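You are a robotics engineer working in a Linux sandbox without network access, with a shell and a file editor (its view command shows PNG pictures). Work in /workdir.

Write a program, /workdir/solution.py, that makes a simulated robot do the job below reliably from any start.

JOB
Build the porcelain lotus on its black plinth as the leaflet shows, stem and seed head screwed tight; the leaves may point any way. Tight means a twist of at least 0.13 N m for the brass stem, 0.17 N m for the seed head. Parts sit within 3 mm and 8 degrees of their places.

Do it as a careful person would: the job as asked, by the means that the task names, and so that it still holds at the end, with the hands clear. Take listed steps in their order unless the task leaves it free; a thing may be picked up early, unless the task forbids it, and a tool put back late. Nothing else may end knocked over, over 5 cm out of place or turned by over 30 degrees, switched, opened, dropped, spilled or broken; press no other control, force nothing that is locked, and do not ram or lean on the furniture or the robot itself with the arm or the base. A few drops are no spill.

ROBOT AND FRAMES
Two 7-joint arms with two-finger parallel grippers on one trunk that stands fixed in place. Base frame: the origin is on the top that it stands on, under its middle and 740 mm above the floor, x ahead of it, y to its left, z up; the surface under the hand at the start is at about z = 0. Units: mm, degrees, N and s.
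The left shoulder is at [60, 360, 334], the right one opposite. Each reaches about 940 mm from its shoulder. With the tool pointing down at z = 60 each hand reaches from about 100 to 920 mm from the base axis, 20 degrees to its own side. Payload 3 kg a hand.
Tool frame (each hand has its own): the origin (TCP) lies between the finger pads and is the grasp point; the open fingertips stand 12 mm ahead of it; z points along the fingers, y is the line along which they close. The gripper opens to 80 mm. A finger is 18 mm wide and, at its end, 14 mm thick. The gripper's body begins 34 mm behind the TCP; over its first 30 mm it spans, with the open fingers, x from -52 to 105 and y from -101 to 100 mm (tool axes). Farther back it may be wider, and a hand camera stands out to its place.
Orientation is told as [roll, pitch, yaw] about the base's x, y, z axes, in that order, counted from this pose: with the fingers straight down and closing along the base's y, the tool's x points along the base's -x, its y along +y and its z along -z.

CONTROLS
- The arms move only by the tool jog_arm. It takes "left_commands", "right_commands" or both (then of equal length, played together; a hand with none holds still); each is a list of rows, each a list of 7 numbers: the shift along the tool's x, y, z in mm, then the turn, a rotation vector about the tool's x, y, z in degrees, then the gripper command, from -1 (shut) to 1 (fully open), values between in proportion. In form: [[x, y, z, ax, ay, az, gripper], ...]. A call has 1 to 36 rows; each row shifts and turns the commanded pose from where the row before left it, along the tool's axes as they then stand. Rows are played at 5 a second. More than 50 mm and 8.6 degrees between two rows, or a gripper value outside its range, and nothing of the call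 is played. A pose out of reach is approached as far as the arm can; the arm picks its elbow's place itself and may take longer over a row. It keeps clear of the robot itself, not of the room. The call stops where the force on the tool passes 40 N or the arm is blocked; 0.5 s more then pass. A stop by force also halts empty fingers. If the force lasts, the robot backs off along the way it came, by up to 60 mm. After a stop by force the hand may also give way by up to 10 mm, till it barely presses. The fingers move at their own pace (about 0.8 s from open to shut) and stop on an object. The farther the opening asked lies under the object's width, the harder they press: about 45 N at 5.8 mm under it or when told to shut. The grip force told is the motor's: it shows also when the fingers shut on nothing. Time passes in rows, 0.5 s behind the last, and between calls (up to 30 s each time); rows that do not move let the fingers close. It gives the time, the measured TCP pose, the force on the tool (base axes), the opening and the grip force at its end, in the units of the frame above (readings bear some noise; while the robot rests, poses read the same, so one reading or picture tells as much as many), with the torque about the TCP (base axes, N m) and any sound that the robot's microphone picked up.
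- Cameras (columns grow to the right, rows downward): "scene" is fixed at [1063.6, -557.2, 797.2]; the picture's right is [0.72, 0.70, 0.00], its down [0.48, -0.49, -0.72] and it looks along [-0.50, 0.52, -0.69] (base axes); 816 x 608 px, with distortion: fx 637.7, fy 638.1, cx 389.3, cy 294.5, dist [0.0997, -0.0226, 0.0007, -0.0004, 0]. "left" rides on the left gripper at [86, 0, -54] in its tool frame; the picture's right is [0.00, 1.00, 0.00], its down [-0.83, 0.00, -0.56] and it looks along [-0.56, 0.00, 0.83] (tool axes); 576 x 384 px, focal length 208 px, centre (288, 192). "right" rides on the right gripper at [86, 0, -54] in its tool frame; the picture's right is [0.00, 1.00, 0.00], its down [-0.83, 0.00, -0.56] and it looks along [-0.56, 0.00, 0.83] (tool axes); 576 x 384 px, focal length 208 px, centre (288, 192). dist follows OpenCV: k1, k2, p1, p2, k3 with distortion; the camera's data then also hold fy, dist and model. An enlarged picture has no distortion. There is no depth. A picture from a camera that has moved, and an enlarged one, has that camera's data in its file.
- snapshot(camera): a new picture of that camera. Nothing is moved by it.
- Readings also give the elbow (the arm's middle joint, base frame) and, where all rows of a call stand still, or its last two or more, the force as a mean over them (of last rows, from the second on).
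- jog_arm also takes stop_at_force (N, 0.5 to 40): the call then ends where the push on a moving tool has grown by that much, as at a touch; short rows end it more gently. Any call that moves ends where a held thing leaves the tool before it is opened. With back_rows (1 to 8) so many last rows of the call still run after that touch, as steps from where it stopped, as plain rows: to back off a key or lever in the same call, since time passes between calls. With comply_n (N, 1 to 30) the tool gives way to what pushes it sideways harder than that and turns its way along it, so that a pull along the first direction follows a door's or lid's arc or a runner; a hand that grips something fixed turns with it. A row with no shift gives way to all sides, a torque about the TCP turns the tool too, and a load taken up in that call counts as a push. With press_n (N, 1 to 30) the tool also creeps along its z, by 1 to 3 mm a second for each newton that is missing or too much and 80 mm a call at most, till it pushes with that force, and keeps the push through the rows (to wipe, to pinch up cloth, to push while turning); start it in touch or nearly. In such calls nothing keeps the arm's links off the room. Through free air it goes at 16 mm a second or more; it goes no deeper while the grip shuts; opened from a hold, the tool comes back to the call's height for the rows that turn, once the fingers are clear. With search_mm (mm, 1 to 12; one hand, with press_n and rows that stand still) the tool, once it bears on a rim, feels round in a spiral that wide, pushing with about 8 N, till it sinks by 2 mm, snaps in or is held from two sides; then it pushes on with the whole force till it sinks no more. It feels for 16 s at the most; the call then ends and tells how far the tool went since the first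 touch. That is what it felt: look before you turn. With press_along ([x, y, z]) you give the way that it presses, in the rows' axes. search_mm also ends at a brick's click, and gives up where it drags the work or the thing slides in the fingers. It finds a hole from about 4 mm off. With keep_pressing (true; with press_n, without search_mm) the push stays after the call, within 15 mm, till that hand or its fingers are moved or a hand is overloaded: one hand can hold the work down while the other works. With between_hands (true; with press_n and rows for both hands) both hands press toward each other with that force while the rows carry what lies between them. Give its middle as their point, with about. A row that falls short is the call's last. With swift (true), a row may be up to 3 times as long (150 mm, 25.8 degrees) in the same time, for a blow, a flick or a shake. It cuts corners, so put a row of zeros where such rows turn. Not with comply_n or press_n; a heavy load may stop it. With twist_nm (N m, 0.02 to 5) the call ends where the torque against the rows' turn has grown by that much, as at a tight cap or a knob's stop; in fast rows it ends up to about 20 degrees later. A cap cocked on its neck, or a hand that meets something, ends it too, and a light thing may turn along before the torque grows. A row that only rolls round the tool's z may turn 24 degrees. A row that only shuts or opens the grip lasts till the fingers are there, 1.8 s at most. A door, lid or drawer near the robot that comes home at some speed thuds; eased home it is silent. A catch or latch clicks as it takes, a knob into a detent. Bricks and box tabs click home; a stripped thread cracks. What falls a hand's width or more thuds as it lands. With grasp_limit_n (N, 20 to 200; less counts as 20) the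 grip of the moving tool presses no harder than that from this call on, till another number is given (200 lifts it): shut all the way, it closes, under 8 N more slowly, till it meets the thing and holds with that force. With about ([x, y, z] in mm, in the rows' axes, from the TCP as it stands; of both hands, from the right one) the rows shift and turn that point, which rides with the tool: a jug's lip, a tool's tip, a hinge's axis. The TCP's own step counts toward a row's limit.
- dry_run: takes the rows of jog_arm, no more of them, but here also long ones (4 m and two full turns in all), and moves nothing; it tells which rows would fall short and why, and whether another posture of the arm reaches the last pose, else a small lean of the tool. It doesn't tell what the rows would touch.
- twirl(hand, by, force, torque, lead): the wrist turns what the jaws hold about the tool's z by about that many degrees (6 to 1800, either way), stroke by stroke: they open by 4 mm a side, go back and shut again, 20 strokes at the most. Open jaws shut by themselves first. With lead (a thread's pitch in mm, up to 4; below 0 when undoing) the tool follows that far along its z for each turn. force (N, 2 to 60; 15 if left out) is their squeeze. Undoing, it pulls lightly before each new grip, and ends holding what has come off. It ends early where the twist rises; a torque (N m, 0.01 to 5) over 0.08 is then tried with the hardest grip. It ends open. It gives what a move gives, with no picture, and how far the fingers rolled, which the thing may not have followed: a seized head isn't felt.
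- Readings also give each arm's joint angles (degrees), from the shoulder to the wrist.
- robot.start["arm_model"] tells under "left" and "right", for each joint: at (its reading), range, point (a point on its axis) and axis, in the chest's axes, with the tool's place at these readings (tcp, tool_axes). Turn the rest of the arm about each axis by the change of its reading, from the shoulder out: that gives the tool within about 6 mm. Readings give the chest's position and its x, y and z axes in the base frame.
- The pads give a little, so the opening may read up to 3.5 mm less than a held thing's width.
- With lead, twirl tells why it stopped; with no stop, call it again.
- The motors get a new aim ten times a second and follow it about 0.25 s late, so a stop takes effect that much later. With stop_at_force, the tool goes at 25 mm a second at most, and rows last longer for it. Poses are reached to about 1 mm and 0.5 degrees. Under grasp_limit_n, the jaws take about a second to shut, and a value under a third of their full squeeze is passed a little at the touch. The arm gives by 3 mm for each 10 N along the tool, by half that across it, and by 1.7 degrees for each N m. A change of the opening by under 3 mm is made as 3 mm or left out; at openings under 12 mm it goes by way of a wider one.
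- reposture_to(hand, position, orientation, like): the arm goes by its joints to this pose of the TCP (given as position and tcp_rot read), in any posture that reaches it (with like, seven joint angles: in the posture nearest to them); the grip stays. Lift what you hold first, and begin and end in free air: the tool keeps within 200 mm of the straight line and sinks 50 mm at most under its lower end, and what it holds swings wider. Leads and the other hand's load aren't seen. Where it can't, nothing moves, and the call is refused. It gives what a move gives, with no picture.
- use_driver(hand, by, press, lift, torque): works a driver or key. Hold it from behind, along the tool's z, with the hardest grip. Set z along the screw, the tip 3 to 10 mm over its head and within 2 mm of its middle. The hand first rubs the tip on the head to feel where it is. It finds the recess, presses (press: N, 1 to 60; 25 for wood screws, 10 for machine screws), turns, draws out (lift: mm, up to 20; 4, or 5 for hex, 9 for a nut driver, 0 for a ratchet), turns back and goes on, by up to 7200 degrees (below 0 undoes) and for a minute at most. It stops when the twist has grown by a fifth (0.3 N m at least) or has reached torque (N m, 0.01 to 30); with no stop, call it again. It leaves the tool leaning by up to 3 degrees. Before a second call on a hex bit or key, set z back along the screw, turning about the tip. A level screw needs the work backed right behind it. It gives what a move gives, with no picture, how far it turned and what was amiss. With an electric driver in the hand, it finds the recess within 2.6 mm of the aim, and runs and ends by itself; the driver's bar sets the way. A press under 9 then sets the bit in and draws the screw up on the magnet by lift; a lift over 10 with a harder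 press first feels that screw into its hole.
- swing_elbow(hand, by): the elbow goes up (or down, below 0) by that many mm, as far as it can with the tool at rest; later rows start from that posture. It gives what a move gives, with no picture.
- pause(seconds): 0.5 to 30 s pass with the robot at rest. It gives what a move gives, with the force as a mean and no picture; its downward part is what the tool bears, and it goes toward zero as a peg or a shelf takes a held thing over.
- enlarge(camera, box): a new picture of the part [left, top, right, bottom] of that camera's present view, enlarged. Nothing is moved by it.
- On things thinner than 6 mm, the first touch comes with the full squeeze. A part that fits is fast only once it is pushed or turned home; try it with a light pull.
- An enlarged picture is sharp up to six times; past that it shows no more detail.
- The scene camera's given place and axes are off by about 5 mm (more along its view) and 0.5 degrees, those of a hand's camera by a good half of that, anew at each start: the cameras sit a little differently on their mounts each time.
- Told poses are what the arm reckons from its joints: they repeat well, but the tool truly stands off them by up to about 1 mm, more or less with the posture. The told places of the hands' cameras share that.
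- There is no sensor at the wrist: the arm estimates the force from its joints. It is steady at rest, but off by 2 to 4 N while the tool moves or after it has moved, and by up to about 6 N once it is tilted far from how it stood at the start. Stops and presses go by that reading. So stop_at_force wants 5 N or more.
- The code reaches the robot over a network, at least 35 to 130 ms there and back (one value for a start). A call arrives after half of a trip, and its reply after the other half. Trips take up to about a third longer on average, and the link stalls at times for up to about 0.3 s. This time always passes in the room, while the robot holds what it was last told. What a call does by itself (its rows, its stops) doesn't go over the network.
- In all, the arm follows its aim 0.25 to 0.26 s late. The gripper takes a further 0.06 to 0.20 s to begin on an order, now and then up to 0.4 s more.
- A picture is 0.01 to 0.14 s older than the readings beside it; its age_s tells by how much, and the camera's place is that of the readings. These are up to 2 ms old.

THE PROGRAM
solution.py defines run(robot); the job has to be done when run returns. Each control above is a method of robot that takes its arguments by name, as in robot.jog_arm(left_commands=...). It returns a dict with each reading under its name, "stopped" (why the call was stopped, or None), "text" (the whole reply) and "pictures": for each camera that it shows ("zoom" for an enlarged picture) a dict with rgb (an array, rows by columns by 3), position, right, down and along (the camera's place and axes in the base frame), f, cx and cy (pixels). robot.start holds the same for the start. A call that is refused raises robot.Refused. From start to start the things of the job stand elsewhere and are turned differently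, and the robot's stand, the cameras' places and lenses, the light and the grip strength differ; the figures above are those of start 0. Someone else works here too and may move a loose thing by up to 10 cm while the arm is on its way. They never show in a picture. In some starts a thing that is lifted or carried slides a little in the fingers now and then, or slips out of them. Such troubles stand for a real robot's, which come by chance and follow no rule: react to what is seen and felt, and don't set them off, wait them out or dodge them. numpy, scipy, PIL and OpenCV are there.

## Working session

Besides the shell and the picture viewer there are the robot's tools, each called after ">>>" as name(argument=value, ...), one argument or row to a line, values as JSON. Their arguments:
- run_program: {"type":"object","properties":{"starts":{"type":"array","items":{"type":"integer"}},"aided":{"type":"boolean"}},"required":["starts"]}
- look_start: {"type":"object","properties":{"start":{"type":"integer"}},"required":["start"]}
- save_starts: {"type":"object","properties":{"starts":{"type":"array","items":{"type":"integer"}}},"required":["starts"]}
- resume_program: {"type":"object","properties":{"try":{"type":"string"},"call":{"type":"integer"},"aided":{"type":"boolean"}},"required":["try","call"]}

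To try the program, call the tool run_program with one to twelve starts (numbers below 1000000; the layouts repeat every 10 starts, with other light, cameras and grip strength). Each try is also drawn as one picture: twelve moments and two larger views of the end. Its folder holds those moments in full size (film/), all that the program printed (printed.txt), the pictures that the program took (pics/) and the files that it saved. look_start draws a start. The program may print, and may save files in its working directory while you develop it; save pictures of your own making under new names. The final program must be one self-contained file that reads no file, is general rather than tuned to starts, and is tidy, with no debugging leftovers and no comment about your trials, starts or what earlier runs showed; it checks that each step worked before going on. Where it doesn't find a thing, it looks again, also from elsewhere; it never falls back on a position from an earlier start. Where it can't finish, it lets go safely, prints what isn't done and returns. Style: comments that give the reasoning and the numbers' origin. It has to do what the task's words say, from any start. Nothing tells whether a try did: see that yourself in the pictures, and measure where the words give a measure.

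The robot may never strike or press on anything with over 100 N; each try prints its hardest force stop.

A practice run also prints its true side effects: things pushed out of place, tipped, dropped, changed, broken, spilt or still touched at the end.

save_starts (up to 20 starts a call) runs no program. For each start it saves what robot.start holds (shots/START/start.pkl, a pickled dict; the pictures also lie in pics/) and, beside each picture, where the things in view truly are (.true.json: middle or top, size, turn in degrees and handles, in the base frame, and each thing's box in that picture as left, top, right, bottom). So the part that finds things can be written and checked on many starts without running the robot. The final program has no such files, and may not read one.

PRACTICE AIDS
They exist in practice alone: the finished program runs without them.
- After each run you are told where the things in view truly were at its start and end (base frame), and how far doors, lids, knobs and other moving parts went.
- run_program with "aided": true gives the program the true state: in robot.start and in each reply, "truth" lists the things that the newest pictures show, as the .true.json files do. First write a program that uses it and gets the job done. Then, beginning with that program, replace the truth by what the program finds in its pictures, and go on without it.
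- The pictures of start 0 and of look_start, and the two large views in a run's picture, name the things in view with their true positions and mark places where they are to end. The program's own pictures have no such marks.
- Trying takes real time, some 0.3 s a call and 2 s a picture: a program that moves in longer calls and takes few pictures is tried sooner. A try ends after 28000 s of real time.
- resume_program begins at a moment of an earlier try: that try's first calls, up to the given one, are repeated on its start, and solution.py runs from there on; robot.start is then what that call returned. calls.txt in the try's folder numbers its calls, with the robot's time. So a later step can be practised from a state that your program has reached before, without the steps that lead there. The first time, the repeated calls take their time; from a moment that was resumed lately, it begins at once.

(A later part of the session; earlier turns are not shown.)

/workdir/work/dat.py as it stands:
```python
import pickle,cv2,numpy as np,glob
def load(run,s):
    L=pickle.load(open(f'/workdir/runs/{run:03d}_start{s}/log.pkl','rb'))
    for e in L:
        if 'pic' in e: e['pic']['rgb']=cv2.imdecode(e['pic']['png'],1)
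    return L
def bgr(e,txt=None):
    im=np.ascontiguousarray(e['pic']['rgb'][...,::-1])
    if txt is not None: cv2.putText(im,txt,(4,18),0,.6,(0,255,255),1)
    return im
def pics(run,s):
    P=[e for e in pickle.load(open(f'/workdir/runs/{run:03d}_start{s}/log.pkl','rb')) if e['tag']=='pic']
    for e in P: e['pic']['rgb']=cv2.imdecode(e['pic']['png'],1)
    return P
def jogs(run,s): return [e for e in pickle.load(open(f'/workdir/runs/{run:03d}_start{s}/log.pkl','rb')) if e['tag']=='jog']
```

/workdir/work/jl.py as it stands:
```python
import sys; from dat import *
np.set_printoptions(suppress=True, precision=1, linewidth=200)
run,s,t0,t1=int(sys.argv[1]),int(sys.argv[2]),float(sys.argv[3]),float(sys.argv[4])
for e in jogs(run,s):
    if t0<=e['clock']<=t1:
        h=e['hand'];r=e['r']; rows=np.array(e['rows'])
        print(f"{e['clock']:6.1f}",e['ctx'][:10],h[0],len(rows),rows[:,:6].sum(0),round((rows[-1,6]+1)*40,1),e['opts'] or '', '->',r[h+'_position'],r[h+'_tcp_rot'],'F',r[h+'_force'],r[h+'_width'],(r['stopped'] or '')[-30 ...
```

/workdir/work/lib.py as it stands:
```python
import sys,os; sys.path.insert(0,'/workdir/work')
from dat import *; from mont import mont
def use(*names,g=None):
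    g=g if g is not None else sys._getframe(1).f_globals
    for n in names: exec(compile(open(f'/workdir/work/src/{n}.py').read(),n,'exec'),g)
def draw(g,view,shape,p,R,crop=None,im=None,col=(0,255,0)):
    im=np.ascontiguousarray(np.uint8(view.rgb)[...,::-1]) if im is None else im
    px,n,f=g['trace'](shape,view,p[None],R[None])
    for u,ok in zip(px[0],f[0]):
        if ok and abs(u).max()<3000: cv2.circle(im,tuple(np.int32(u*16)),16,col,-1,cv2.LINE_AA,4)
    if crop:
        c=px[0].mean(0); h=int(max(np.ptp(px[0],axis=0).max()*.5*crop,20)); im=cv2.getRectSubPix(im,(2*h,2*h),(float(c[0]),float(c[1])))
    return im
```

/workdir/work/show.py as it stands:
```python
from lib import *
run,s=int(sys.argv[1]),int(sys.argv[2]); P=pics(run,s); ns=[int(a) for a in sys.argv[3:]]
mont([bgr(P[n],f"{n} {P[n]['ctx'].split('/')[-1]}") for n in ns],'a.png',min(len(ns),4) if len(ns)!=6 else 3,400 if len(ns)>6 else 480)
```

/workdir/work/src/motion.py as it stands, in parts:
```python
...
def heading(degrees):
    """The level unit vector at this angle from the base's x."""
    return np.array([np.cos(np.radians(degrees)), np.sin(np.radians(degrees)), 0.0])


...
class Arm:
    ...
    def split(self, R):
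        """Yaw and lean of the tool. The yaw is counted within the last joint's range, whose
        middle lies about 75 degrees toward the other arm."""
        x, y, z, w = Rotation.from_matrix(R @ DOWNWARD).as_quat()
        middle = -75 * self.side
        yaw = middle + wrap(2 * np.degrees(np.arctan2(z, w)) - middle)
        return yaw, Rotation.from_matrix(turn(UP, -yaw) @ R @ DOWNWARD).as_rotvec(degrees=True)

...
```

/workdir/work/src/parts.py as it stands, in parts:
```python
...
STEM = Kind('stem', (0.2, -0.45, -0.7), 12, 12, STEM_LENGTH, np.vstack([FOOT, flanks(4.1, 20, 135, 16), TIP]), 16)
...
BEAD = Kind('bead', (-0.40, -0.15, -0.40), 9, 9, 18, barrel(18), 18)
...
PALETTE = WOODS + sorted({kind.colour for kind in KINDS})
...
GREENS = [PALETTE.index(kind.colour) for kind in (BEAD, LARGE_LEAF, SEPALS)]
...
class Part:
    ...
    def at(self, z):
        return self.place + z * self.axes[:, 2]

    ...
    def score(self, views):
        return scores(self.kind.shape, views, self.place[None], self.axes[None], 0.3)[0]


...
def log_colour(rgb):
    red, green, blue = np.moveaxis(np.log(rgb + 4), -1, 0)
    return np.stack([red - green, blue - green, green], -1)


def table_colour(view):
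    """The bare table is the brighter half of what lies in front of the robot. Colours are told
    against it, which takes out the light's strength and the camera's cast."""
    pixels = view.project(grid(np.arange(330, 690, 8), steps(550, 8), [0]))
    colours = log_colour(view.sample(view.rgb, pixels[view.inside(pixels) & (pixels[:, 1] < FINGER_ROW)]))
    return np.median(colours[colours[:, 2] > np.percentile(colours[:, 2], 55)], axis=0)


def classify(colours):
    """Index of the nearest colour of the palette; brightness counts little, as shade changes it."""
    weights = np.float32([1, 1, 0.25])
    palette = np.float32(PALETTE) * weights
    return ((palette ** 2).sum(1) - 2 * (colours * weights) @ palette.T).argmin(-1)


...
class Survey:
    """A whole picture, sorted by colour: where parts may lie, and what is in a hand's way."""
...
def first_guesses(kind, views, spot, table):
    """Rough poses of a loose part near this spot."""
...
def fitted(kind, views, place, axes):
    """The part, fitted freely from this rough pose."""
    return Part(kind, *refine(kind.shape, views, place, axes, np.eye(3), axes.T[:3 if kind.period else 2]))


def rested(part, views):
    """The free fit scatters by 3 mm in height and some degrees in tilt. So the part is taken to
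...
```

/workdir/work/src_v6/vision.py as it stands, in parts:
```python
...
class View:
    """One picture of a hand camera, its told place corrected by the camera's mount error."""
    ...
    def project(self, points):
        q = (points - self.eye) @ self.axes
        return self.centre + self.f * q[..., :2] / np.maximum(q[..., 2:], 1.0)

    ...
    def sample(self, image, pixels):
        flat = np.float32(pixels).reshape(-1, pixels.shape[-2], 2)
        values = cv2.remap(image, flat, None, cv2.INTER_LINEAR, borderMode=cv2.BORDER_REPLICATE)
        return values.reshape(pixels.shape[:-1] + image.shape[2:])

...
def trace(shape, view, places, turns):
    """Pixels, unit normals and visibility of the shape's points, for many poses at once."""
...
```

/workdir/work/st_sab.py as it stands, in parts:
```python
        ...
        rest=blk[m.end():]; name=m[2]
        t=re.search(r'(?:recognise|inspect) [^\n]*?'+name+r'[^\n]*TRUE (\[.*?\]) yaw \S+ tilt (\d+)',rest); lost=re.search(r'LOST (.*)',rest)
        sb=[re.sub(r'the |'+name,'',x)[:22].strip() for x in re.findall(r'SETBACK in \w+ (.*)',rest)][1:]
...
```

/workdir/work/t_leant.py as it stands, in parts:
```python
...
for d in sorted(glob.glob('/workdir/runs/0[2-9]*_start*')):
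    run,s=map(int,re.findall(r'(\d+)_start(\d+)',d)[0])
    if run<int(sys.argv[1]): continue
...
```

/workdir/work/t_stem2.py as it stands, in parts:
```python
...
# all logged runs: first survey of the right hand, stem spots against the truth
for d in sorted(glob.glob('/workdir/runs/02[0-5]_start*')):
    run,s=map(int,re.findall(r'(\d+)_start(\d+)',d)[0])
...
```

```bash
cd /workdir/work; f() { awk -v a=$2 -v b=$3 '{t=substr($0,2,6)+0} t>=a && t<=b' ../runs/025_start$1/log.txt | grep -v "fit_plinth" | cut -c1-190; echo; }; f 2017 85 135;  python3 jl.py 25 2017 98 108 | cut -c1-200; python3 jl.py 25 2017 120 133 | cut -c1-200; grep -h "recognise bead.*tilt 90" ../runs/02[0-5]_start{?,??}/log.txt 2>/dev/null | cut -c1-190
```

```text
[  87.8]   UNWIND left [559.4 329.8 386.7] [ -1.   4.   4. 103.   1.  95.   3.] None
[  93.8]   #22 recognise bead at [ 406.   -440.78   20.  ] 0.49 bead [ 402.7  -453.84    9.  ] ax [ 4.96 57.08 -0.  ] yaw 85.1 TRUE [403.0, -445.0, 9.0] yaw -5.0 tilt 90
[  93.8]   grasp right [ 403.48 -444.87   12.  ] 85 [ 0.  0. -0.] out [0. 0. 0.]
[ 100.1]   #23 line_up 0.66 bead [ 403.11 -453.62    9.  ] ax [ 5.   57.08 -0.  ] yaw 85.1 TRUE [403.0, -445.0, 9.0] yaw -5.0 tilt 90
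[ 107.0]    jog pick_up right stopped in row 1 (right hand): the force on the tool passed  [] [] [403.9, -444.8, 12.5] [-1.9, 0.9, -0.4] 26.4
[ 110.5] SETBACK in pick_up the jaws did not close on the bead
[ 119.3]   #28 recognise bead at [ 406.   -441.37   20.  ] 0.46 bead [ 404.74 -436.05    9.  ] ax [ -7.03 -56.86   0.  ] yaw -97.1 TRUE [403.0, -445.0, 9.0] yaw -5.0 tilt 90
[ 119.3]   grasp right [ 403.64 -444.98   12.  ] -97 [ 0.  0. -0.] out [0. 0. 0.]
[ 126.0]   #29 line_up 0.71 bead [ 404.27 -435.41    9.  ] ax [ -5.06 -57.07   0.  ] yaw -95.1 TRUE [403.0, -445.0, 9.0] yaw -5.0 tilt 90
[ 134.9]     picked bead [-9.16 -0.03  3.3 ] ax [57.3   0.17  0.  ] yaw -179.8 w 16.5 43.5
[ 134.9]   #30 look_in_hand 0.74 bead [ 401.68 -453.75  252.45] ax [ 5.04 57.07  0.08] yaw 84.9 TRUE [402.0, -445.0, 251.0] yaw -5.0 tilt 90
[ 134.9]     held bead [-9.78 -0.03  2.55] ax [57.3   0.17 -0.01] yaw -179.8 w 16.5
[ 134.9] CYCLE bead 1 TRUE [403.0, -445.0, 9.0] yaw -5.0 tilt 90 est tilt 90 | the jaws did not close on the  | OK pitch 90 dtilt -0 err [0.5 0.2 1.5]

  98.3 line_up r 11 [-28.9  55.2  12.1  14.6 -20.1 -83.3] 32.0  -> [402.7, -446.3, 255.1] [-0.1, 0.1, 85.2] F [0.4, 0.1, -0.2] 32.2 
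 100.1 line_up r 6 [ -1.7  -0.5 183.1  -0.1  -0.1   0.2] 32.0  -> [404.2, -444.7, 72.0] [-0.1, -0.4, 84.9] F [-0.5, 1.1, -0.1] 32.2 
 101.8 pick_up r 1 [ 0.   0.5 24.4 -0.1  0.2 -0.2] 32.0  -> [403.2, -443.7, 47.9] [0.1, 0.3, 85.3] F [-1.4, -0.2, -0.5] 32.2 
 103.6 pick_up r 1 [ 0.7 -0.8 32.9  0.1 -0.3  0.3] 32.0 {'stop_at_force': 10} -> [404.3, -445.1, 15.1] [0.3, -0.1, 84.8] F [-1.1, 0.8, 0.3] 32.2 
 104.4 pick_up r 1 [-0.4  0.4  3.1  0.3  0.1 -0.2] 32.0  -> [404.3, -444.8, 12.5] [-0.1, -0.3, 84.8] F [-1.5, 0.2, 2.3] 32.2 
 105.2 pick_up r 1 [-0.1  0.4  0.5 -0.1  0.3 -0.2] 32.0  -> [404.2, -444.3, 12.5] [-0.2, 0.2, 85.3] F [-0.5, -1.8, 3.0] 32.2 
 106.1 pick_up r 1 [ 0.4  0.3  0.5 -0.2 -0.2  0.3] 32.0  -> [404.1, -444.6, 12.4] [-0.1, 0.0, 84.9] F [0.9, -0.2, 5.4] 31.9 
 107.0 pick_up r 1 [0. 0. 0. 0. 0. 0.] 0.0 {'grasp_limit_n': 200} -> [403.9, -444.8, 12.5] [0.1, 0.0, 84.7] F [-1.9, 0.9, -0.4] 26.4 d pose is now the measured one
 107.8 let_go r 1 [0. 0. 0. 0. 0. 0.] 34.4  -> [403.9, -444.7, 12.5] [0.1, 0.0, 84.7] F [-1.8, 1.0, -0.4] 34.2 
 123.4 line_up r 13 [ 47.2  32.6  22.5 -16.4 -19.8  94.9] 32.0  -> [403.4, -444.6, 254.3] [0.2, -0.1, -97.2] F [-0.2, 1.3, -2.1] 31.9 
 126.0 line_up r 6 [ -0.2  -0.1 182.3   0.2   0.1  -0.2] 32.0  -> [402.4, -445.2, 71.8] [-0.2, 0.1, -97.1] F [-0.8, 1.0, -1.2] 31.9 
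 127.5 pick_up r 1 [ 0.2  1.2 24.7 -0.1 -0.1 -2. ] 32.0  -> [403.7, -444.8, 47.7] [-0.1, 0.1, -94.8] F [-0.6, 0.5, -0.6] 31.9 
 129.4 pick_up r 1 [ 0.4 -0.2 32.7 -0.1 -0.1  0.3] 32.0 {'stop_at_force': 10} -> [403.8, -444.7, 15.0] [-0.1, 0.1, -94.8] F [0.8, 0.5, 0.5] 31.9 
 130.1 pick_up r 1 [ 0.3 -0.3  3.  -0.1 -0.1  0.3] 32.0  -> [403.4, -444.0, 12.4] [0.1, -0.3, -95.4] F [0.9, 0.1, -0.2] 31.9 
 130.9 pick_up r 1 [-0.4  0.1  0.4  0.1  0.3 -0.3] 32.0  -> [403.5, -444.2, 12.3] [0.0, 0.1, -94.9] F [-0.3, 0.8, 2.3] 31.9 
 131.8 pick_up r 1 [0. 0. 0. 0. 0. 0.] 0.0 {'grasp_limit_n': 200} -> [403.3, -444.2, 12.3] [0.0, 0.0, -94.9] F [-0.8, 0.2, 2.8] 16.5 
 132.8 pick_up r 2 [  0.   0. -14.   0.   0.   0.] 0.0  -> [403.0, -444.6, 25.2] [-0.1, 0.1, -94.9] F [-0.6, 0.5, -1.2] 16.5 
[ 762.3]   #101 recognise bead at [ 586.   -436.39   20.  ] 0.43 bead [ 577.68 -439.14    9.  ] ax [57.29  0.56  0.  ] yaw 0.5 TRUE [587.0, -439.0, 9.0] yaw 1.0 tilt 90
[ 598.9]   #84 recognise bead at [ 406.   -440.63   20.  ] 0.45 bead [ 412.37 -446.3     9.  ] ax [-57.12   4.46  -0.  ] yaw 175.6 TRUE [403.0, -445.0, 9.0] yaw -5.0 tilt 90
[ 181.3]   #30 recognise bead at [ 426.   -432.76   20.  ] 0.41 bead [ 421.54 -444.02    9.  ] ax [ 4.32 57.13 -0.  ] yaw 85.7 TRUE [423.0, -434.0, 9.0] yaw 176.0 tilt 90
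[ 183.0]   #24 recognise bead at [ 428.   -430.48   20.  ] 0.43 bead [ 414.29 -434.5    19.  ] ax [57.27  1.8   0.  ] yaw 2.0 TRUE [424.0, -434.0, 9.0] yaw 176.0 tilt 90
[ 366.8]   #72 recognise bead at [ 586.   -437.33   20.  ] 0.44 bead [ 576.84 -439.29   19.  ] ax [57.3  -0.04  0.  ] yaw -0.1 TRUE [587.0, -439.0, 9.0] yaw 1.0 tilt 90
[ 177.0]   #24 recognise bead at [ 404.   -443.36   20.  ] 0.44 bead [ 410.24 -445.4    19.  ] ax [-57.15   4.13  -0.  ] yaw 176.0 TRUE [403.0, -445.0, 9.0] yaw -5.0 tilt 90
[ 176.0]   #24 recognise bead at [ 426.   -433.53   20.  ] 0.42 bead [ 414.04 -435.34   19.  ] ax [57.21  3.16  0.  ] yaw 3.2 TRUE [424.0, -434.0, 9.0] yaw 176.0 tilt 90
[ 362.4]   #64 recognise bead at [ 586.   -436.25   20.  ] 0.43 bead [ 594.07 -438.77   19.  ] ax [-57.3   -0.25  -0.  ] yaw -179.7 TRUE [587.0, -439.0, 9.0] yaw 1.0 tilt 90
[ 183.5]   #24 recognise bead at [ 426.   -431.16   20.  ] 0.45 bead [ 412.78 -433.88   19.  ] ax [57.29  0.65  0.  ] yaw 0.8 TRUE [424.0, -434.0, 9.0] yaw 176.0 tilt 90
```

```bash
cd /workdir/work; f() { awk -v a=$2 -v b=$3 '{t=substr($0,2,6)+0} t>=a && t<=b' ../runs/025_start$1/log.txt | grep -v "fit_plinth" | cut -c1-190; echo; }; f 2011 170 246; f 2013 640 781; f 2018 740 850
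```

```text
[ 173.5]    jog thread left stopped in row 1 (left hand): the force on the tool changed  [] [] [463.0, -8.1, 233.9] [-1.3, 1.3, 0.6] 25.4
[ 173.5]   threaded base [470.77 -10.61 213.04] lowest 212.0 tcp [463.   -8.1 233.9] -18 [  0.  -50.4   0. ] [-1.3, 1.3, 0.6]
[ 174.3] CYCLE seed head 0 TRUE [389.0, 133.0, 13.0] yaw 90.0 tilt 90 est tilt 90 | OK pitch -50 dtilt -0 err [-0.3  0.4 -0.4] | threaded
[ 180.8]    jog  left stopped in row 1 (left hand): the force on the tool changed  [] [] [547.9, 162.3, 27.9] [0.2, 2.3, 1.0] 25.2
[ 185.7] == 4 bead
[ 191.7]   UNWIND left [559.5 330.3 386.7] [  8.   4.  -5. 103.   1.  95.   2.] None
[ 198.2]   #48 recognise bead at [ 420.   -432.62   20.  ] 0.00 None TRUE [417.0, -436.0, 9.0] yaw -42.0 tilt 90
[ 209.7]   #52 recognise bead at [ 418.   -432.42   20.  ] 0.00 None TRUE [417.0, -436.0, 9.0] yaw -42.0 tilt 90
[ 229.1]   #58 recognise bead at [ 418.   -437.23   20.  ] 0.00 None TRUE [417.0, -436.0, 9.0] yaw -42.0 tilt 90
[ 242.0]   #62 recognise bead at [ 418.   -430.53   20.  ] 0.00 None TRUE [417.0, -436.0, 9.0] yaw -42.0 tilt 90
[ 242.0] SETBACK in find no bead is to be seen
[ 245.2] CYCLE bead FAILED TRUE [417.0, -436.0, 9.0] yaw -42.0 tilt 90 | no  is to be seen
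[ 245.2] == 5 smallest ring

[ 651.0]   #143 recognise bead at [ 476.   -171.93   20.  ] 0.42 bead [ 468.49 -175.05   19.  ] ax [42.78 38.11 -0.  ] yaw 41.7 TRUE [476.0, -167.0, 9.0] yaw -143.0 tilt 90
[ 651.0]   grasp right [ 475.21 -169.06   22.  ] 132 [0. 0. 0.] out [0. 0. 0.]
[ 657.6]   #144 line_up 0.51 bead [ 479.12 -159.87    9.  ] ax [-45.93 -34.25  -0.  ] yaw -143.3 TRUE [476.0, -167.0, 9.0] yaw -143.0 tilt 90
[ 661.0]    jog pick_up right stopped in row 1 (right hand): the force on the tool changed [] [] [471.8, -165.5, 22.4] [-0.9, -0.5, 0.9] 32.4
[ 662.1] SETBACK in pick_up something is in the way to the bead
[ 675.4]   #151 recognise bead at [ 476.   -172.93   20.  ] 0.39 bead [ 482.03 -163.38   19.  ] ax [-43.68 -37.07   0.  ] yaw -139.7 TRUE [476.0, -167.0, 9.0] yaw -143.0 tilt 90
[ 675.4]   grasp right [ 475.16 -169.21   22.  ] 40 [ 0.  0. -0.] out [0. 0. 0.]
[ 679.7]   #152 line_up 0.42 bead [ 471.14 -161.44    9.  ] ax [ 34.77 -45.54   0.  ] yaw -52.7 TRUE [476.0, -167.0, 9.0] yaw -143.0 tilt 90
[ 682.0]   grasp right [ 476.61 -168.59   16.5 ] -53 [ 0. 45. -0.] out [0. 0. 0.]
[ 687.2]   #153 line_up 0.44 bead [ 482.66 -161.86    9.  ] ax [-44.7  -35.84   0.  ] yaw -141.3 TRUE [476.0, -167.0, 9.0] yaw -143.0 tilt 90
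[ 689.9]   grasp right [ 475.64 -167.49   16.5 ] -51 [-0. 45.  0.] out [0. 0. 0.]
[ 692.6]   #154 line_up 0.53 bead [ 468.49 -173.72   19.  ] ax [46.13 33.98  0.  ] yaw 36.4 TRUE [476.0, -167.0, 9.0] yaw -143.0 tilt 90
[ 698.1]    jog pick_up right stopped in row 1 (right hand): the force on the tool passed  [] [] [477.1, -169.1, 32.6] [1.8, -0.9, 5.1] 0.0
[ 701.9] SETBACK in pick_up the jaws did not close on the bead
[ 709.8]   #161 recognise bead at [ 476.   -173.57   20.  ] 0.42 bead [ 482.39 -177.25    9.  ] ax [-36.33  44.31  -0.  ] yaw 129.4 TRUE [476.0, -168.0, 9.0] yaw -143.0 tilt 90
[ 709.8]   grasp right [ 476.69 -170.29   16.5 ] -51 [ 0. 45. -0.] out [0. 0. 0.]
[ 714.7]   #162 line_up 0.45 bead [ 471.18 -161.93    9.  ] ax [ 35.62 -44.88  -0.  ] yaw -51.6 TRUE [476.0, -168.0, 9.0] yaw -143.0 tilt 90
[ 718.2]    jog pick_up right stopped in row 1 (right hand): the force on the tool changed [] [] [481.8, -174.6, 25.1] [1.1, 1.6, 1.5] 32.4
[ 719.4] SETBACK in pick_up something is in the way to the bead
[ 730.9]   #169 recognise bead at [ 476.   -173.15   20.  ] 0.44 bead [ 482.04 -177.52    9.  ] ax [-35.35  45.09  -0.  ] yaw 128.1 TRUE [476.0, -168.0, 9.0] yaw -143.0 tilt 90
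[ 730.9]   grasp right [ 476.49 -170.44   16.5 ] -52 [-0. 45.  0.] out [0. 0. 0.]
[ 735.9]   #170 line_up 0.47 bead [ 470.87 -161.86    9.  ] ax [ 35.11 -45.28  -0.  ] yaw -52.2 TRUE [476.0, -168.0, 9.0] yaw -143.0 tilt 90
[ 739.4]    jog pick_up right stopped in row 1 (right hand): the force on the tool changed [] [] [481.1, -174.8, 25.1] [-0.3, 0.0, 0.6] 32.1
[ 740.5] SETBACK in pick_up something is in the way to the bead
[ 752.0]   #177 recognise bead at [ 478.  -173.8   20. ] 0.40 bead [ 482.44 -164.53   19.  ] ax [-47.96 -31.35   0.  ] yaw -146.8 TRUE [476.0, -168.0, 9.0] yaw -143.0 tilt 90
[ 752.0]   grasp right [ 474.91 -169.45   22.  ] 213 [0. 0. 0.] out [0. 0. 0.]
[ 760.5]   #178 line_up 0.49 bead [ 471.43 -161.57    9.  ] ax [ 34.   -46.12   0.  ] yaw -53.6 TRUE [476.0, -168.0, 9.0] yaw -143.0 tilt 90
[ 762.8]   grasp right [ 476.77 -168.81   16.5 ] 216 [-0. 45.  0.] out [0. 0. 0.]
[ 766.1]    jog line_up right  [] ['right hand out of reach, approached as far as the arm can: row 2 (row 2: joint 4, 6, 7 at '] [442.4, -194.2, 196.4] [-0.7, -3.6, -1.1] 32.1
[ 766.9]    jog line_up right  [] ['right hand out of reach, approached as far as the arm can: row 1 (row 1: joint 4, 6, 7 at '] [442.7, -194.5, 192.7] [-0.1, -3.3, -1.3] 32.1
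[ 767.6]    jog line_up right  [] ['right hand out of reach, approached as far as the arm can: row 1 (row 1: joint 4, 6, 7 at '] [442.9, -194.3, 189.9] [0.7, -2.8, -1.3] 32.1
[ 767.6] SETBACK in line_up the right arm is at its limits
[ 770.1]    jog let_go right  [] ['right hand out of reach, approached as far as the arm can: row 2 (row 2: joint 4, 6 at its'] [429.5, -204.4, 206.6] [1.7, -1.9, -0.6] 40.2
[ 780.5]   UNWIND right [ 559.1 -330.4  391.1] [  1.   4.   2. 102.   1.  96.   3.] None
[ 780.5] CYCLE bead FAILED TRUE [476.0, -167.0, 9.0] yaw -143.0 tilt 90 est tilt 90 | the  is no longer where it was | something is in the way to the  | the jaws did not close on the  | some
[ 780.5] == 11 narrow ring

[ 742.3]   grasp right [ 583.6  -161.19   22.  ] -24 [0. 0. 0.] out [0. 0. 0.]
[ 744.8]   #140 line_up 0.57 bead [ 579.26 -170.29   19.  ] ax [22.69 52.61  0.  ] yaw 66.6 TRUE [591.0, -167.0, 9.0] yaw -24.0 tilt 90
[ 759.8]    jog put_back right stopped in row 1 (right hand): the force on the tool changed [] [] [460.2, -239.9, 31.8] [2.2, 0.9, 1.5] 17.7
[ 763.5] SETBACK in pick_up the bead lay awkwardly
[ 771.6]   #147 recognise bead at [ 460.   -243.21   20.  ] 0.47 bead [ 466.37 -233.6    19.  ] ax [-20.92 -53.34   0.  ] yaw -111.4 TRUE [463.0, -242.0, 19.0] yaw -22.0 tilt 90
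[ 771.6]   grasp right [ 463.09 -241.98   22.  ] 159 [0. 0. 0.] out [0. 0. 0.]
[ 778.8]   #148 line_up 0.42 bead [ 466.97 -231.98   19.  ] ax [-21.59 -53.07   0.  ] yaw -112.1 TRUE [463.0, -242.0, 19.0] yaw -22.0 tilt 90
[ 783.2]    jog pick_up right stopped in row 1 (right hand): the force on the tool passed  [] [] [463.7, -240.8, 22.5] [2.3, 1.9, 1.2] 31.7
[ 784.4] SETBACK in pick_up something is in the way to the bead
[ 799.7]   #155 recognise bead at [ 460.  -243.3   20. ] 0.46 bead [ 466.19 -233.64   19.  ] ax [-20.49 -53.51  -0.  ] yaw -110.9 TRUE [463.0, -242.0, 19.0] yaw -22.0 tilt 90
[ 799.7]   grasp right [ 462.97 -242.05   22.  ] 159 [0. 0. 0.] out [0. 0. 0.]
[ 806.9]   #156 line_up 0.45 bead [ 460.04 -248.15   19.  ] ax [20.74 53.41 -0.  ] yaw 68.8 TRUE [463.0, -242.0, 19.0] yaw -22.0 tilt 90
[ 821.8]    jog put_back right stopped in row 1 (right hand): the force on the tool changed [] [] [459.8, -240.5, 22.6] [1.9, 1.3, 1.5] 17.7
[ 826.1] SETBACK in pick_up the bead lay awkwardly
[ 836.8]   #163 recognise bead at [ 458.  -241.7   20. ] 0.48 bead [ 463.86 -232.07   19.  ] ax [-20.66 -53.44  -0.  ] yaw -111.1 TRUE [461.0, -241.0, 19.0] yaw -22.0 tilt 90
[ 836.8]   grasp right [ 460.61 -240.46   22.  ] 69 [ 0.  0. -0.] out [0. 0. 0.]
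[ 841.6]   #164 line_up 0.67 bead [ 458.25 -247.82   19.  ] ax [21.1  53.27 -0.  ] yaw 68.4 TRUE [461.0, -241.0, 19.0] yaw -22.0 tilt 90
[ 849.8]     picked bead [-9.05 -0.02  3.55] ax [57.29  0.11 -0.3 ] yaw -179.9 w 16.6 28.6
[ 849.8]   #165 look_in_hand 0.62 bead [ 465.84 -230.75  251.35] ax [-21.17 -53.24   0.05] yaw -111.7 TRUE [461.0, -241.0, 251.0] yaw -22.0 tilt 90
[ 849.8]     held bead [-9.3  -0.02  2.96] ax [57.29  0.11 -0.32] yaw -179.9 w 16.6
[ 849.8] CYCLE bead 4 TRUE [591.0, -167.0, 9.0] yaw -24.0 tilt 90 est tilt 90 | something is in the way to the  | the  lay awkwardly | something is in the way to the  | the  lay awkwardly | 
```

```bash
cd /workdir/work; python3 show.py 25 2011 47 48 51 52; cat > t_cf.py <<'EOF'
from lib import *
use('motion','vision','parts')
np.set_printoptions(suppress=True, precision=2, linewidth=200)
P=pics(25,2011)
sv=Survey(View(P[44]['pic'],P[44]['mount'])); print(P[44]['ctx'],P[44]['hand'])
V=[View(P[n]['pic'],P[n]['mount']) for n in (47,48)]
for g in first_guesses(BEAD,V,np.array([[420,-432.6,20]]),sv.table):
    p=rested(fitted(BEAD,V,*g),V); view=V[0]
    pixels = trace(BEAD.shape, view, p.place[None], p.axes[None])[0][0]; middle=view.project(p.at(9))
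    colours = log_colour(view.sample(view.rgb, middle + 0.85 * (pixels - middle))) - sv.table
    around = p.at(9) + 20 * np.array([heading(a) for a in range(0, 360, 10)])
    print(p.at(9),p.axes[:,2],p.score(V),np.median(colours,0),PALETTE[classify(np.median(colours, axis=0))],np.isin(classify(log_colour(view.sample(view.rgb, view.project(around))) - sv.table), GREENS).mean())
EOF
python3 t_cf.py
```

```text
find/survey/survey right
[ 394.9 -417.9   19. ] [-0. -0.  1.] 0.1982740980533505 [-0.32 -0.24  0.14] (-0.32, -0.32, -0.16) 0.8333333333333334
[ 396.46 -425.77    9.  ] [-0.96  0.27  0.  ] 0.23558798847698187 [-0.34 -0.32  0.14] (-0.32, -0.32, -0.16) 0.7777777777777778
```

View /workdir/work/a.png

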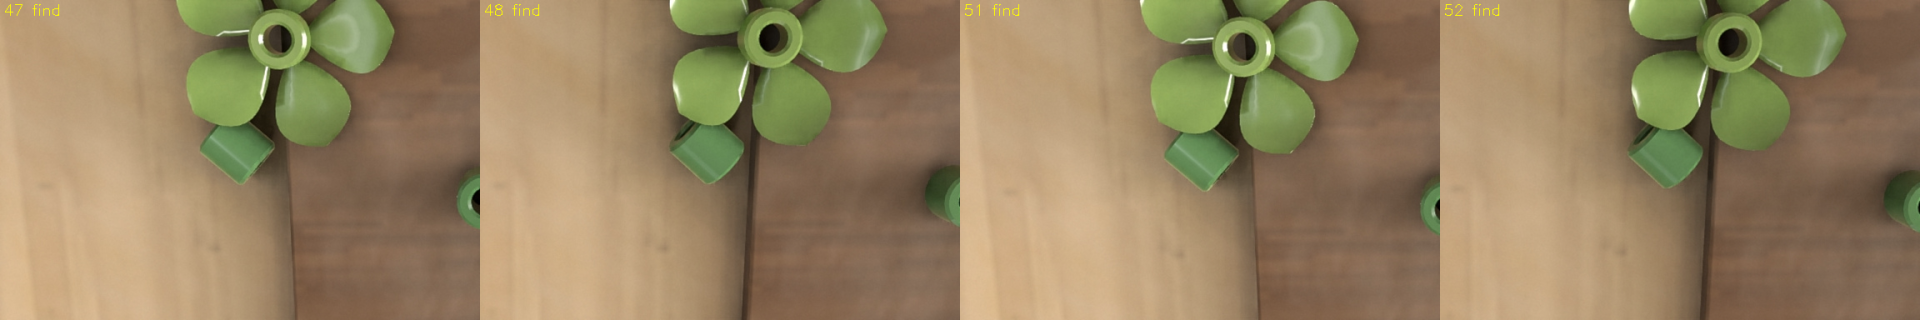

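```bash
cd /workdir/work; rm -rf src_v7; cp -r src src_v7; cat > t_sc.py <<'EOF'
from lib import *
use('motion','vision','parts')
import re
np.set_printoptions(suppress=True, precision=2, linewidth=200)
for d in sorted(glob.glob('/workdir/runs/02[0-5]_start*')):
    run,s=map(int,re.findall(r'(\d+)_start(\d+)',d)[0])
    L=[l for l in open(d+'/log.txt') if 'recognise stem' in l]
    if not L: continue
    P=pics(run,s); out=[]
    for l in L:
        n=int(re.search(r'#(\d+)',l)[1]); A=[np.array(a.split(),float) for a in re.findall(r'\[([-\d. ]+)\]',l)]
        if len(A)<4: continue
        place,ax=A[2],A[3]/57.3; T=np.array(eval(re.search(r'TRUE (\[.*?\])',l)[1])) if 'TRUE' in l else 0
        e=[e for e in P[:n] if e['ctx'].endswith('survey') and e['hand']==P[n]['hand']][-1]; table=table_colour(View(e['pic'],e['mount']))
        sh=[]
        for k in (n-1,n):
            v=View(P[k]['pic'],P[k]['mount']); pts=place+np.outer(np.arange(20,170,3),ax); px=v.project(pts)
            c=log_colour(v.sample(cv2.blur(v.rgb,(5,5)),px))-table
            sh.append((round(float((classify(c)==PALETTE.index(STEM.colour)).mean()),2),np.median(c,0)))
        out.append((np.linalg.norm(place+90*ax-T)<12,round(ax[2]),re.search(r'\] (0\.\d\d)',l)[1],sh[0],sh[1][0]))
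    for o in out:
        if not o[0] or o[1]==0 or o[3][0]<0.75: print(run,s,*o)
EOF
python3 t_sc.py
```

```text
21 1002 False 1 0.22 (0.16, array([-0.17,  0.25, -0.63], dtype=float32)) 0.32
21 1002 False 1 0.15 (0.58, array([ 0.08, -0.37, -1.05], dtype=float32)) 0.0
21 1002 False 1 0.14 (0.22, array([-0.  ,  0.02, -0.59], dtype=float32)) 0.0
21 1002 False 1 0.19 (0.0, array([ 0.17, -0.12, -0.49], dtype=float32)) 0.0
21 1002 False 0 0.37 (0.0, array([ 0.03, -0.08,  0.22], dtype=float32)) 0.0
25 2016 True 1 0.29 (0.2, array([ 0.06,  0.03, -0.6 ], dtype=float32)) 0.98
25 2016 False 0 0.30 (0.0, array([ 0.15, -0.1 , -0.42], dtype=float32)) 0.02
25 2016 False 0 0.36 (0.0, array([ 0.17, -0.15, -0.21], dtype=float32)) 0.0
25 2016 False 1 0.29 (0.34, array([ 0.05,  0.02, -0.51], dtype=float32)) 0.94
25 2016 False 0 0.25 (0.0, array([ 0.15, -0.12, -0.32], dtype=float32)) 0.0
25 2016 False 0 0.35 (0.0, array([ 0.15, -0.1 , -0.33], dtype=float32)) 0.0
25 2016 False 0 0.22 (0.0, array([ 0.22, -0.18, -0.97], dtype=float32)) 0.12
25 2016 False 1 0.26 (0.0, array([ 0.01, -0.08,  0.33], dtype=float32)) 0.0
25 2016 False 1 0.14 (0.0, array([ 0.14, -0.11, -0.66], dtype=float32)) 0.04
25 2016 False 0 0.47 (0.0, array([ 0.02, -0.08,  0.16], dtype=float32)) 0.0
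```

```bash
cd /workdir/work; grep -l "recognise stem.*tilt 9[0-9]" ../runs/*/log.txt; sed -i 's#02\[0-5\]_start#01[5-9]_start#' t_sc.py; python3 t_sc.py 2>&1 | tail -20; grep -h "stem" ../runs/021_start1002/log.txt | head -12 | cut -c1-200
```

```text
../runs/018_start40/log.txt
18 40 False 1 0.10 (0.0, array([ 0.15, -0.12, -0.41], dtype=float32)) 0.0
18 40 False 1 0.13 (0.0, array([ 0.03, -0.09, -0.09], dtype=float32)) 0.0
18 40 False 1 0.11 (0.0, array([ 0.16, -0.13, -0.75], dtype=float32)) 0.0
18 40 False 1 0.11 (0.0, array([-0.02,  0.03, -0.12], dtype=float32)) 0.0
18 40 False 1 0.12 (0.0, array([ 0.16, -0.11, -0.82], dtype=float32)) 0.0
18 40 False 1 0.08 (0.0, array([-0.02,  0.03, -0.06], dtype=float32)) 0.0
18 40 False 1 0.07 (0.0, array([-0.02,  0.05, -0.  ], dtype=float32)) 0.0
18 40 False 1 0.14 (0.0, array([-0.01, -0.08,  0.03], dtype=float32)) 0.0
18 40 False 1 0.19 (0.0, array([-0.15,  0.25, -0.48], dtype=float32)) 0.28
18 40 False 1 0.23 (0.4, array([ 0.04, -0.04, -0.37], dtype=float32)) 0.18
18 40 False 1 0.08 (0.0, array([ 0.01, -0.  ,  0.02], dtype=float32)) 0.0
18 40 False 1 0.18 (0.0, array([-0.14,  0.25, -0.45], dtype=float32)) 0.34
18 40 False 1 0.08 (0.0, array([ 0.02, -0.06, -0.01], dtype=float32)) 0.0
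18 40 False 1 0.07 (0.0, array([ 0.03, -0.09, -0.06], dtype=float32)) 0.0
18 40 False 1 0.11 (0.0, array([ 0.  , -0.01,  0.04], dtype=float32)) 0.0
18 40 False 1 0.08 (0.0, array([ 0.03, -0.06, -0.04], dtype=float32)) 0.0
18 40 False 1 0.12 (0.0, array([ 0.  , -0.  , -0.03], dtype=float32)) 0.0
18 40 False 1 0.21 (0.0, array([-0.01,  0.04, -0.35], dtype=float32)) 0.32
18 40 False 1 0.16 (0.48, array([ 0.07, -0.23, -0.34], dtype=float32)) 0.0
18 40 False 1 0.19 (0.0, array([ 0.  , -0.  , -0.02], dtype=float32)) 0.32
[   3.7] == 0 stem elbows [[164.0, -353.0, 644.1], [163.0, 355.1, 643.9]]
[  13.4]   #6 recognise stem at [ 396.   -181.43   90.  ] 0.58 stem [ 394.43 -179.45   10.  ] ax [ 0.  -0.  57.3] yaw 0.0 TRUE [395.0, -180.0, 101.0] yaw 180.0 tilt 0
[  16.7]   #7 line_up 0.64 stem [ 395.6  -180.19   10.  ] ax [ 0.  -0.  57.3] yaw 0.0 TRUE [395.0, -180.0, 101.0] yaw 180.0 tilt 0
[  25.6]     picked stem [  0.15  -0.27 155.5 ] ax [ -0.2   0.1 -57.3] yaw -53.1 w 8.0 24.0
[  28.0] SAB stem 6 at [523.1  67.7 254.4] from stem 60.0
[  29.4] SETBACK in thread the stem slipped out
[  33.7] ALL inspect lotus_plin:21/90/0 brass_stem:121/-162/0
[  33.7]   #8 inspect 0.08 stem [468.84  41.5   24.39] ax [ 0.   0.  57.3] yaw 0.0 TRUE [497.0, 18.0, 121.0] yaw -162.0 tilt 0
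[  37.5] ALL inspect lotus_plin:21/90/0 brass_stem:121/-162/0
[  37.5]   #9 inspect 0.13 stem [469.47  41.54  38.88] ax [ 0.   0.  57.3] yaw 0.0 TRUE [497.0, 18.0, 121.0] yaw -162.0 tilt 0
[  49.8]   #14 recognise stem at [496.    49.76  90.  ] 0.22 stem [499.14  30.79   0.  ] ax [-0.  -0.  57.3] yaw 0.0 TRUE [497.0, 18.0, 121.0] yaw -162.0 tilt 0
[  57.9]   #16 recognise stem at [498.    57.74  90.  ] 0.15 stem [485.41  41.31   0.  ] ax [ 0.  -0.  57.3] yaw 0.0 TRUE [497.0, 18.0, 121.0] yaw -162.0 tilt 0
```

```bash
cd /workdir/work; grep -H "picked stem" ../runs/*/log.txt | grep -v -- "-57\.[0-9]* *\]" | cut -c1-200; grep -H "SAB stem\|stem slipped" ../runs/*/log.txt | cut -c1-200; cat src/x_sab.py
```

```text
../runs/021_start1000/log.txt:[  26.0] SAB stem 1 at [ 456.  -123.9  254.8] from stem 116.0
../runs/021_start1000/log.txt:[  27.1] SETBACK in thread the stem slipped out
../runs/021_start1001/log.txt:[  26.0] SAB stem 0 at [ 445.2 -138.1  254.6] from stem 130.0
../runs/021_start1001/log.txt:[  27.2] SETBACK in thread the stem slipped out
../runs/021_start1002/log.txt:[  28.0] SAB stem 6 at [523.1  67.7 254.4] from stem 60.0
../runs/021_start1002/log.txt:[  29.4] SETBACK in thread the stem slipped out

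# ---- sabotage: lets each part fall once on its way, in starts whose number is in the range
import os as _os, random as _random
_START = int(_os.getcwd().rsplit('start', 1)[-1]) if 'start' in _os.getcwd() else -1
note('cwd', _os.getcwd())
if 1000 <= _START < 2000:
    _ST['cap'] = 2600
    _rng, _dropped, _approach = _random.Random(_START), set(), Lotus.approach
    def _ap2(s, hand, top):
        kind = hand.held.kind
        odds = {BEAD: 0.25, STEM: _START % 100 < 3, LARGE_LEAF: 0.5, SMALL_LEAF: 0.5}.get(kind, 1)
        first = len(s.stack) not in _dropped; _dropped.add(len(s.stack))
        if first and _rng.random() < odds:
            R = s.threading_axes(hand); yaw = hand.split(R)[0]
            rows = hand.rows([(aloft(s.plinth.place + 60 * heading(yaw)), attitude(yaw, min(hand.pitch_needed, 40)))], 35, 8)
            k = _rng.randrange(len(rows) + 1)
            if _rng.random() < 0.2 and kind in PETAL_YAWS:
                hand.move((aloft(s.plinth.place + 60 * heading(yaw)), attitude(yaw, min(hand.pitch_needed, 40))), step=35)
                rows = hand.rows([(s.plinth.at(top + 12) - R @ hand.held.place, R)], 12, 8); k = _rng.randrange(1, len(rows) + 1)
            rows = [[*map(float, r), -1.0 if i < k else (hand.width + 6) / 40 - 1] for i, r in enumerate(rows + [[0] * 6] * 2)][:k + 3]
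            hand.read(hand.robot.jog_arm(**{hand.name + '_commands': rows}))
            note('SAB', kind.name, k, 'at', hand.p, 'from stem', np.hypot(*(hand.p - s.plinth.place)[:2]).round())
            hand.grip(0)
        return _approach(s, hand, top)
    Lotus.approach = _ap2
    _add3 = Lotus.add
    def _add4(s, kind):
        try:
            return _add3(s, kind)
        except Setback as e:
            note('SKIPPED', kind.name, e); s.clear_hands()
            if kind is STEM: raise
            _dropped.discard(len(s.stack))
    Lotus.add = _add4
    _find = Lotus.find
    def _find2(s, kind):
        try:
            return _find(s, kind)
        except Setback:
            note('LOST', [(t['centre'], t['tilt']) for t in _ST['truth'] if _NAMES[kind.name] in t['name']])
            raise RuntimeError('lost')
    Lotus.find = _find2
    def _add5(s, kind):
        try:
            return _add4(s, kind)
        except RuntimeError as e:
            if str(e) != 'lost' or kind is STEM: raise
            note('SKIPPED', kind.name); _dropped.discard(len(s.stack))
    Lotus.add = _add5
    _screw = Lotus.screw
    def _screw2(s, hand, kind, height):
        if kind is SEED_HEAD and len(s.stack) < 11: raise RuntimeError('short stack')
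        return _screw(s, hand, kind, height)
    Lotus.screw = _screw2
```

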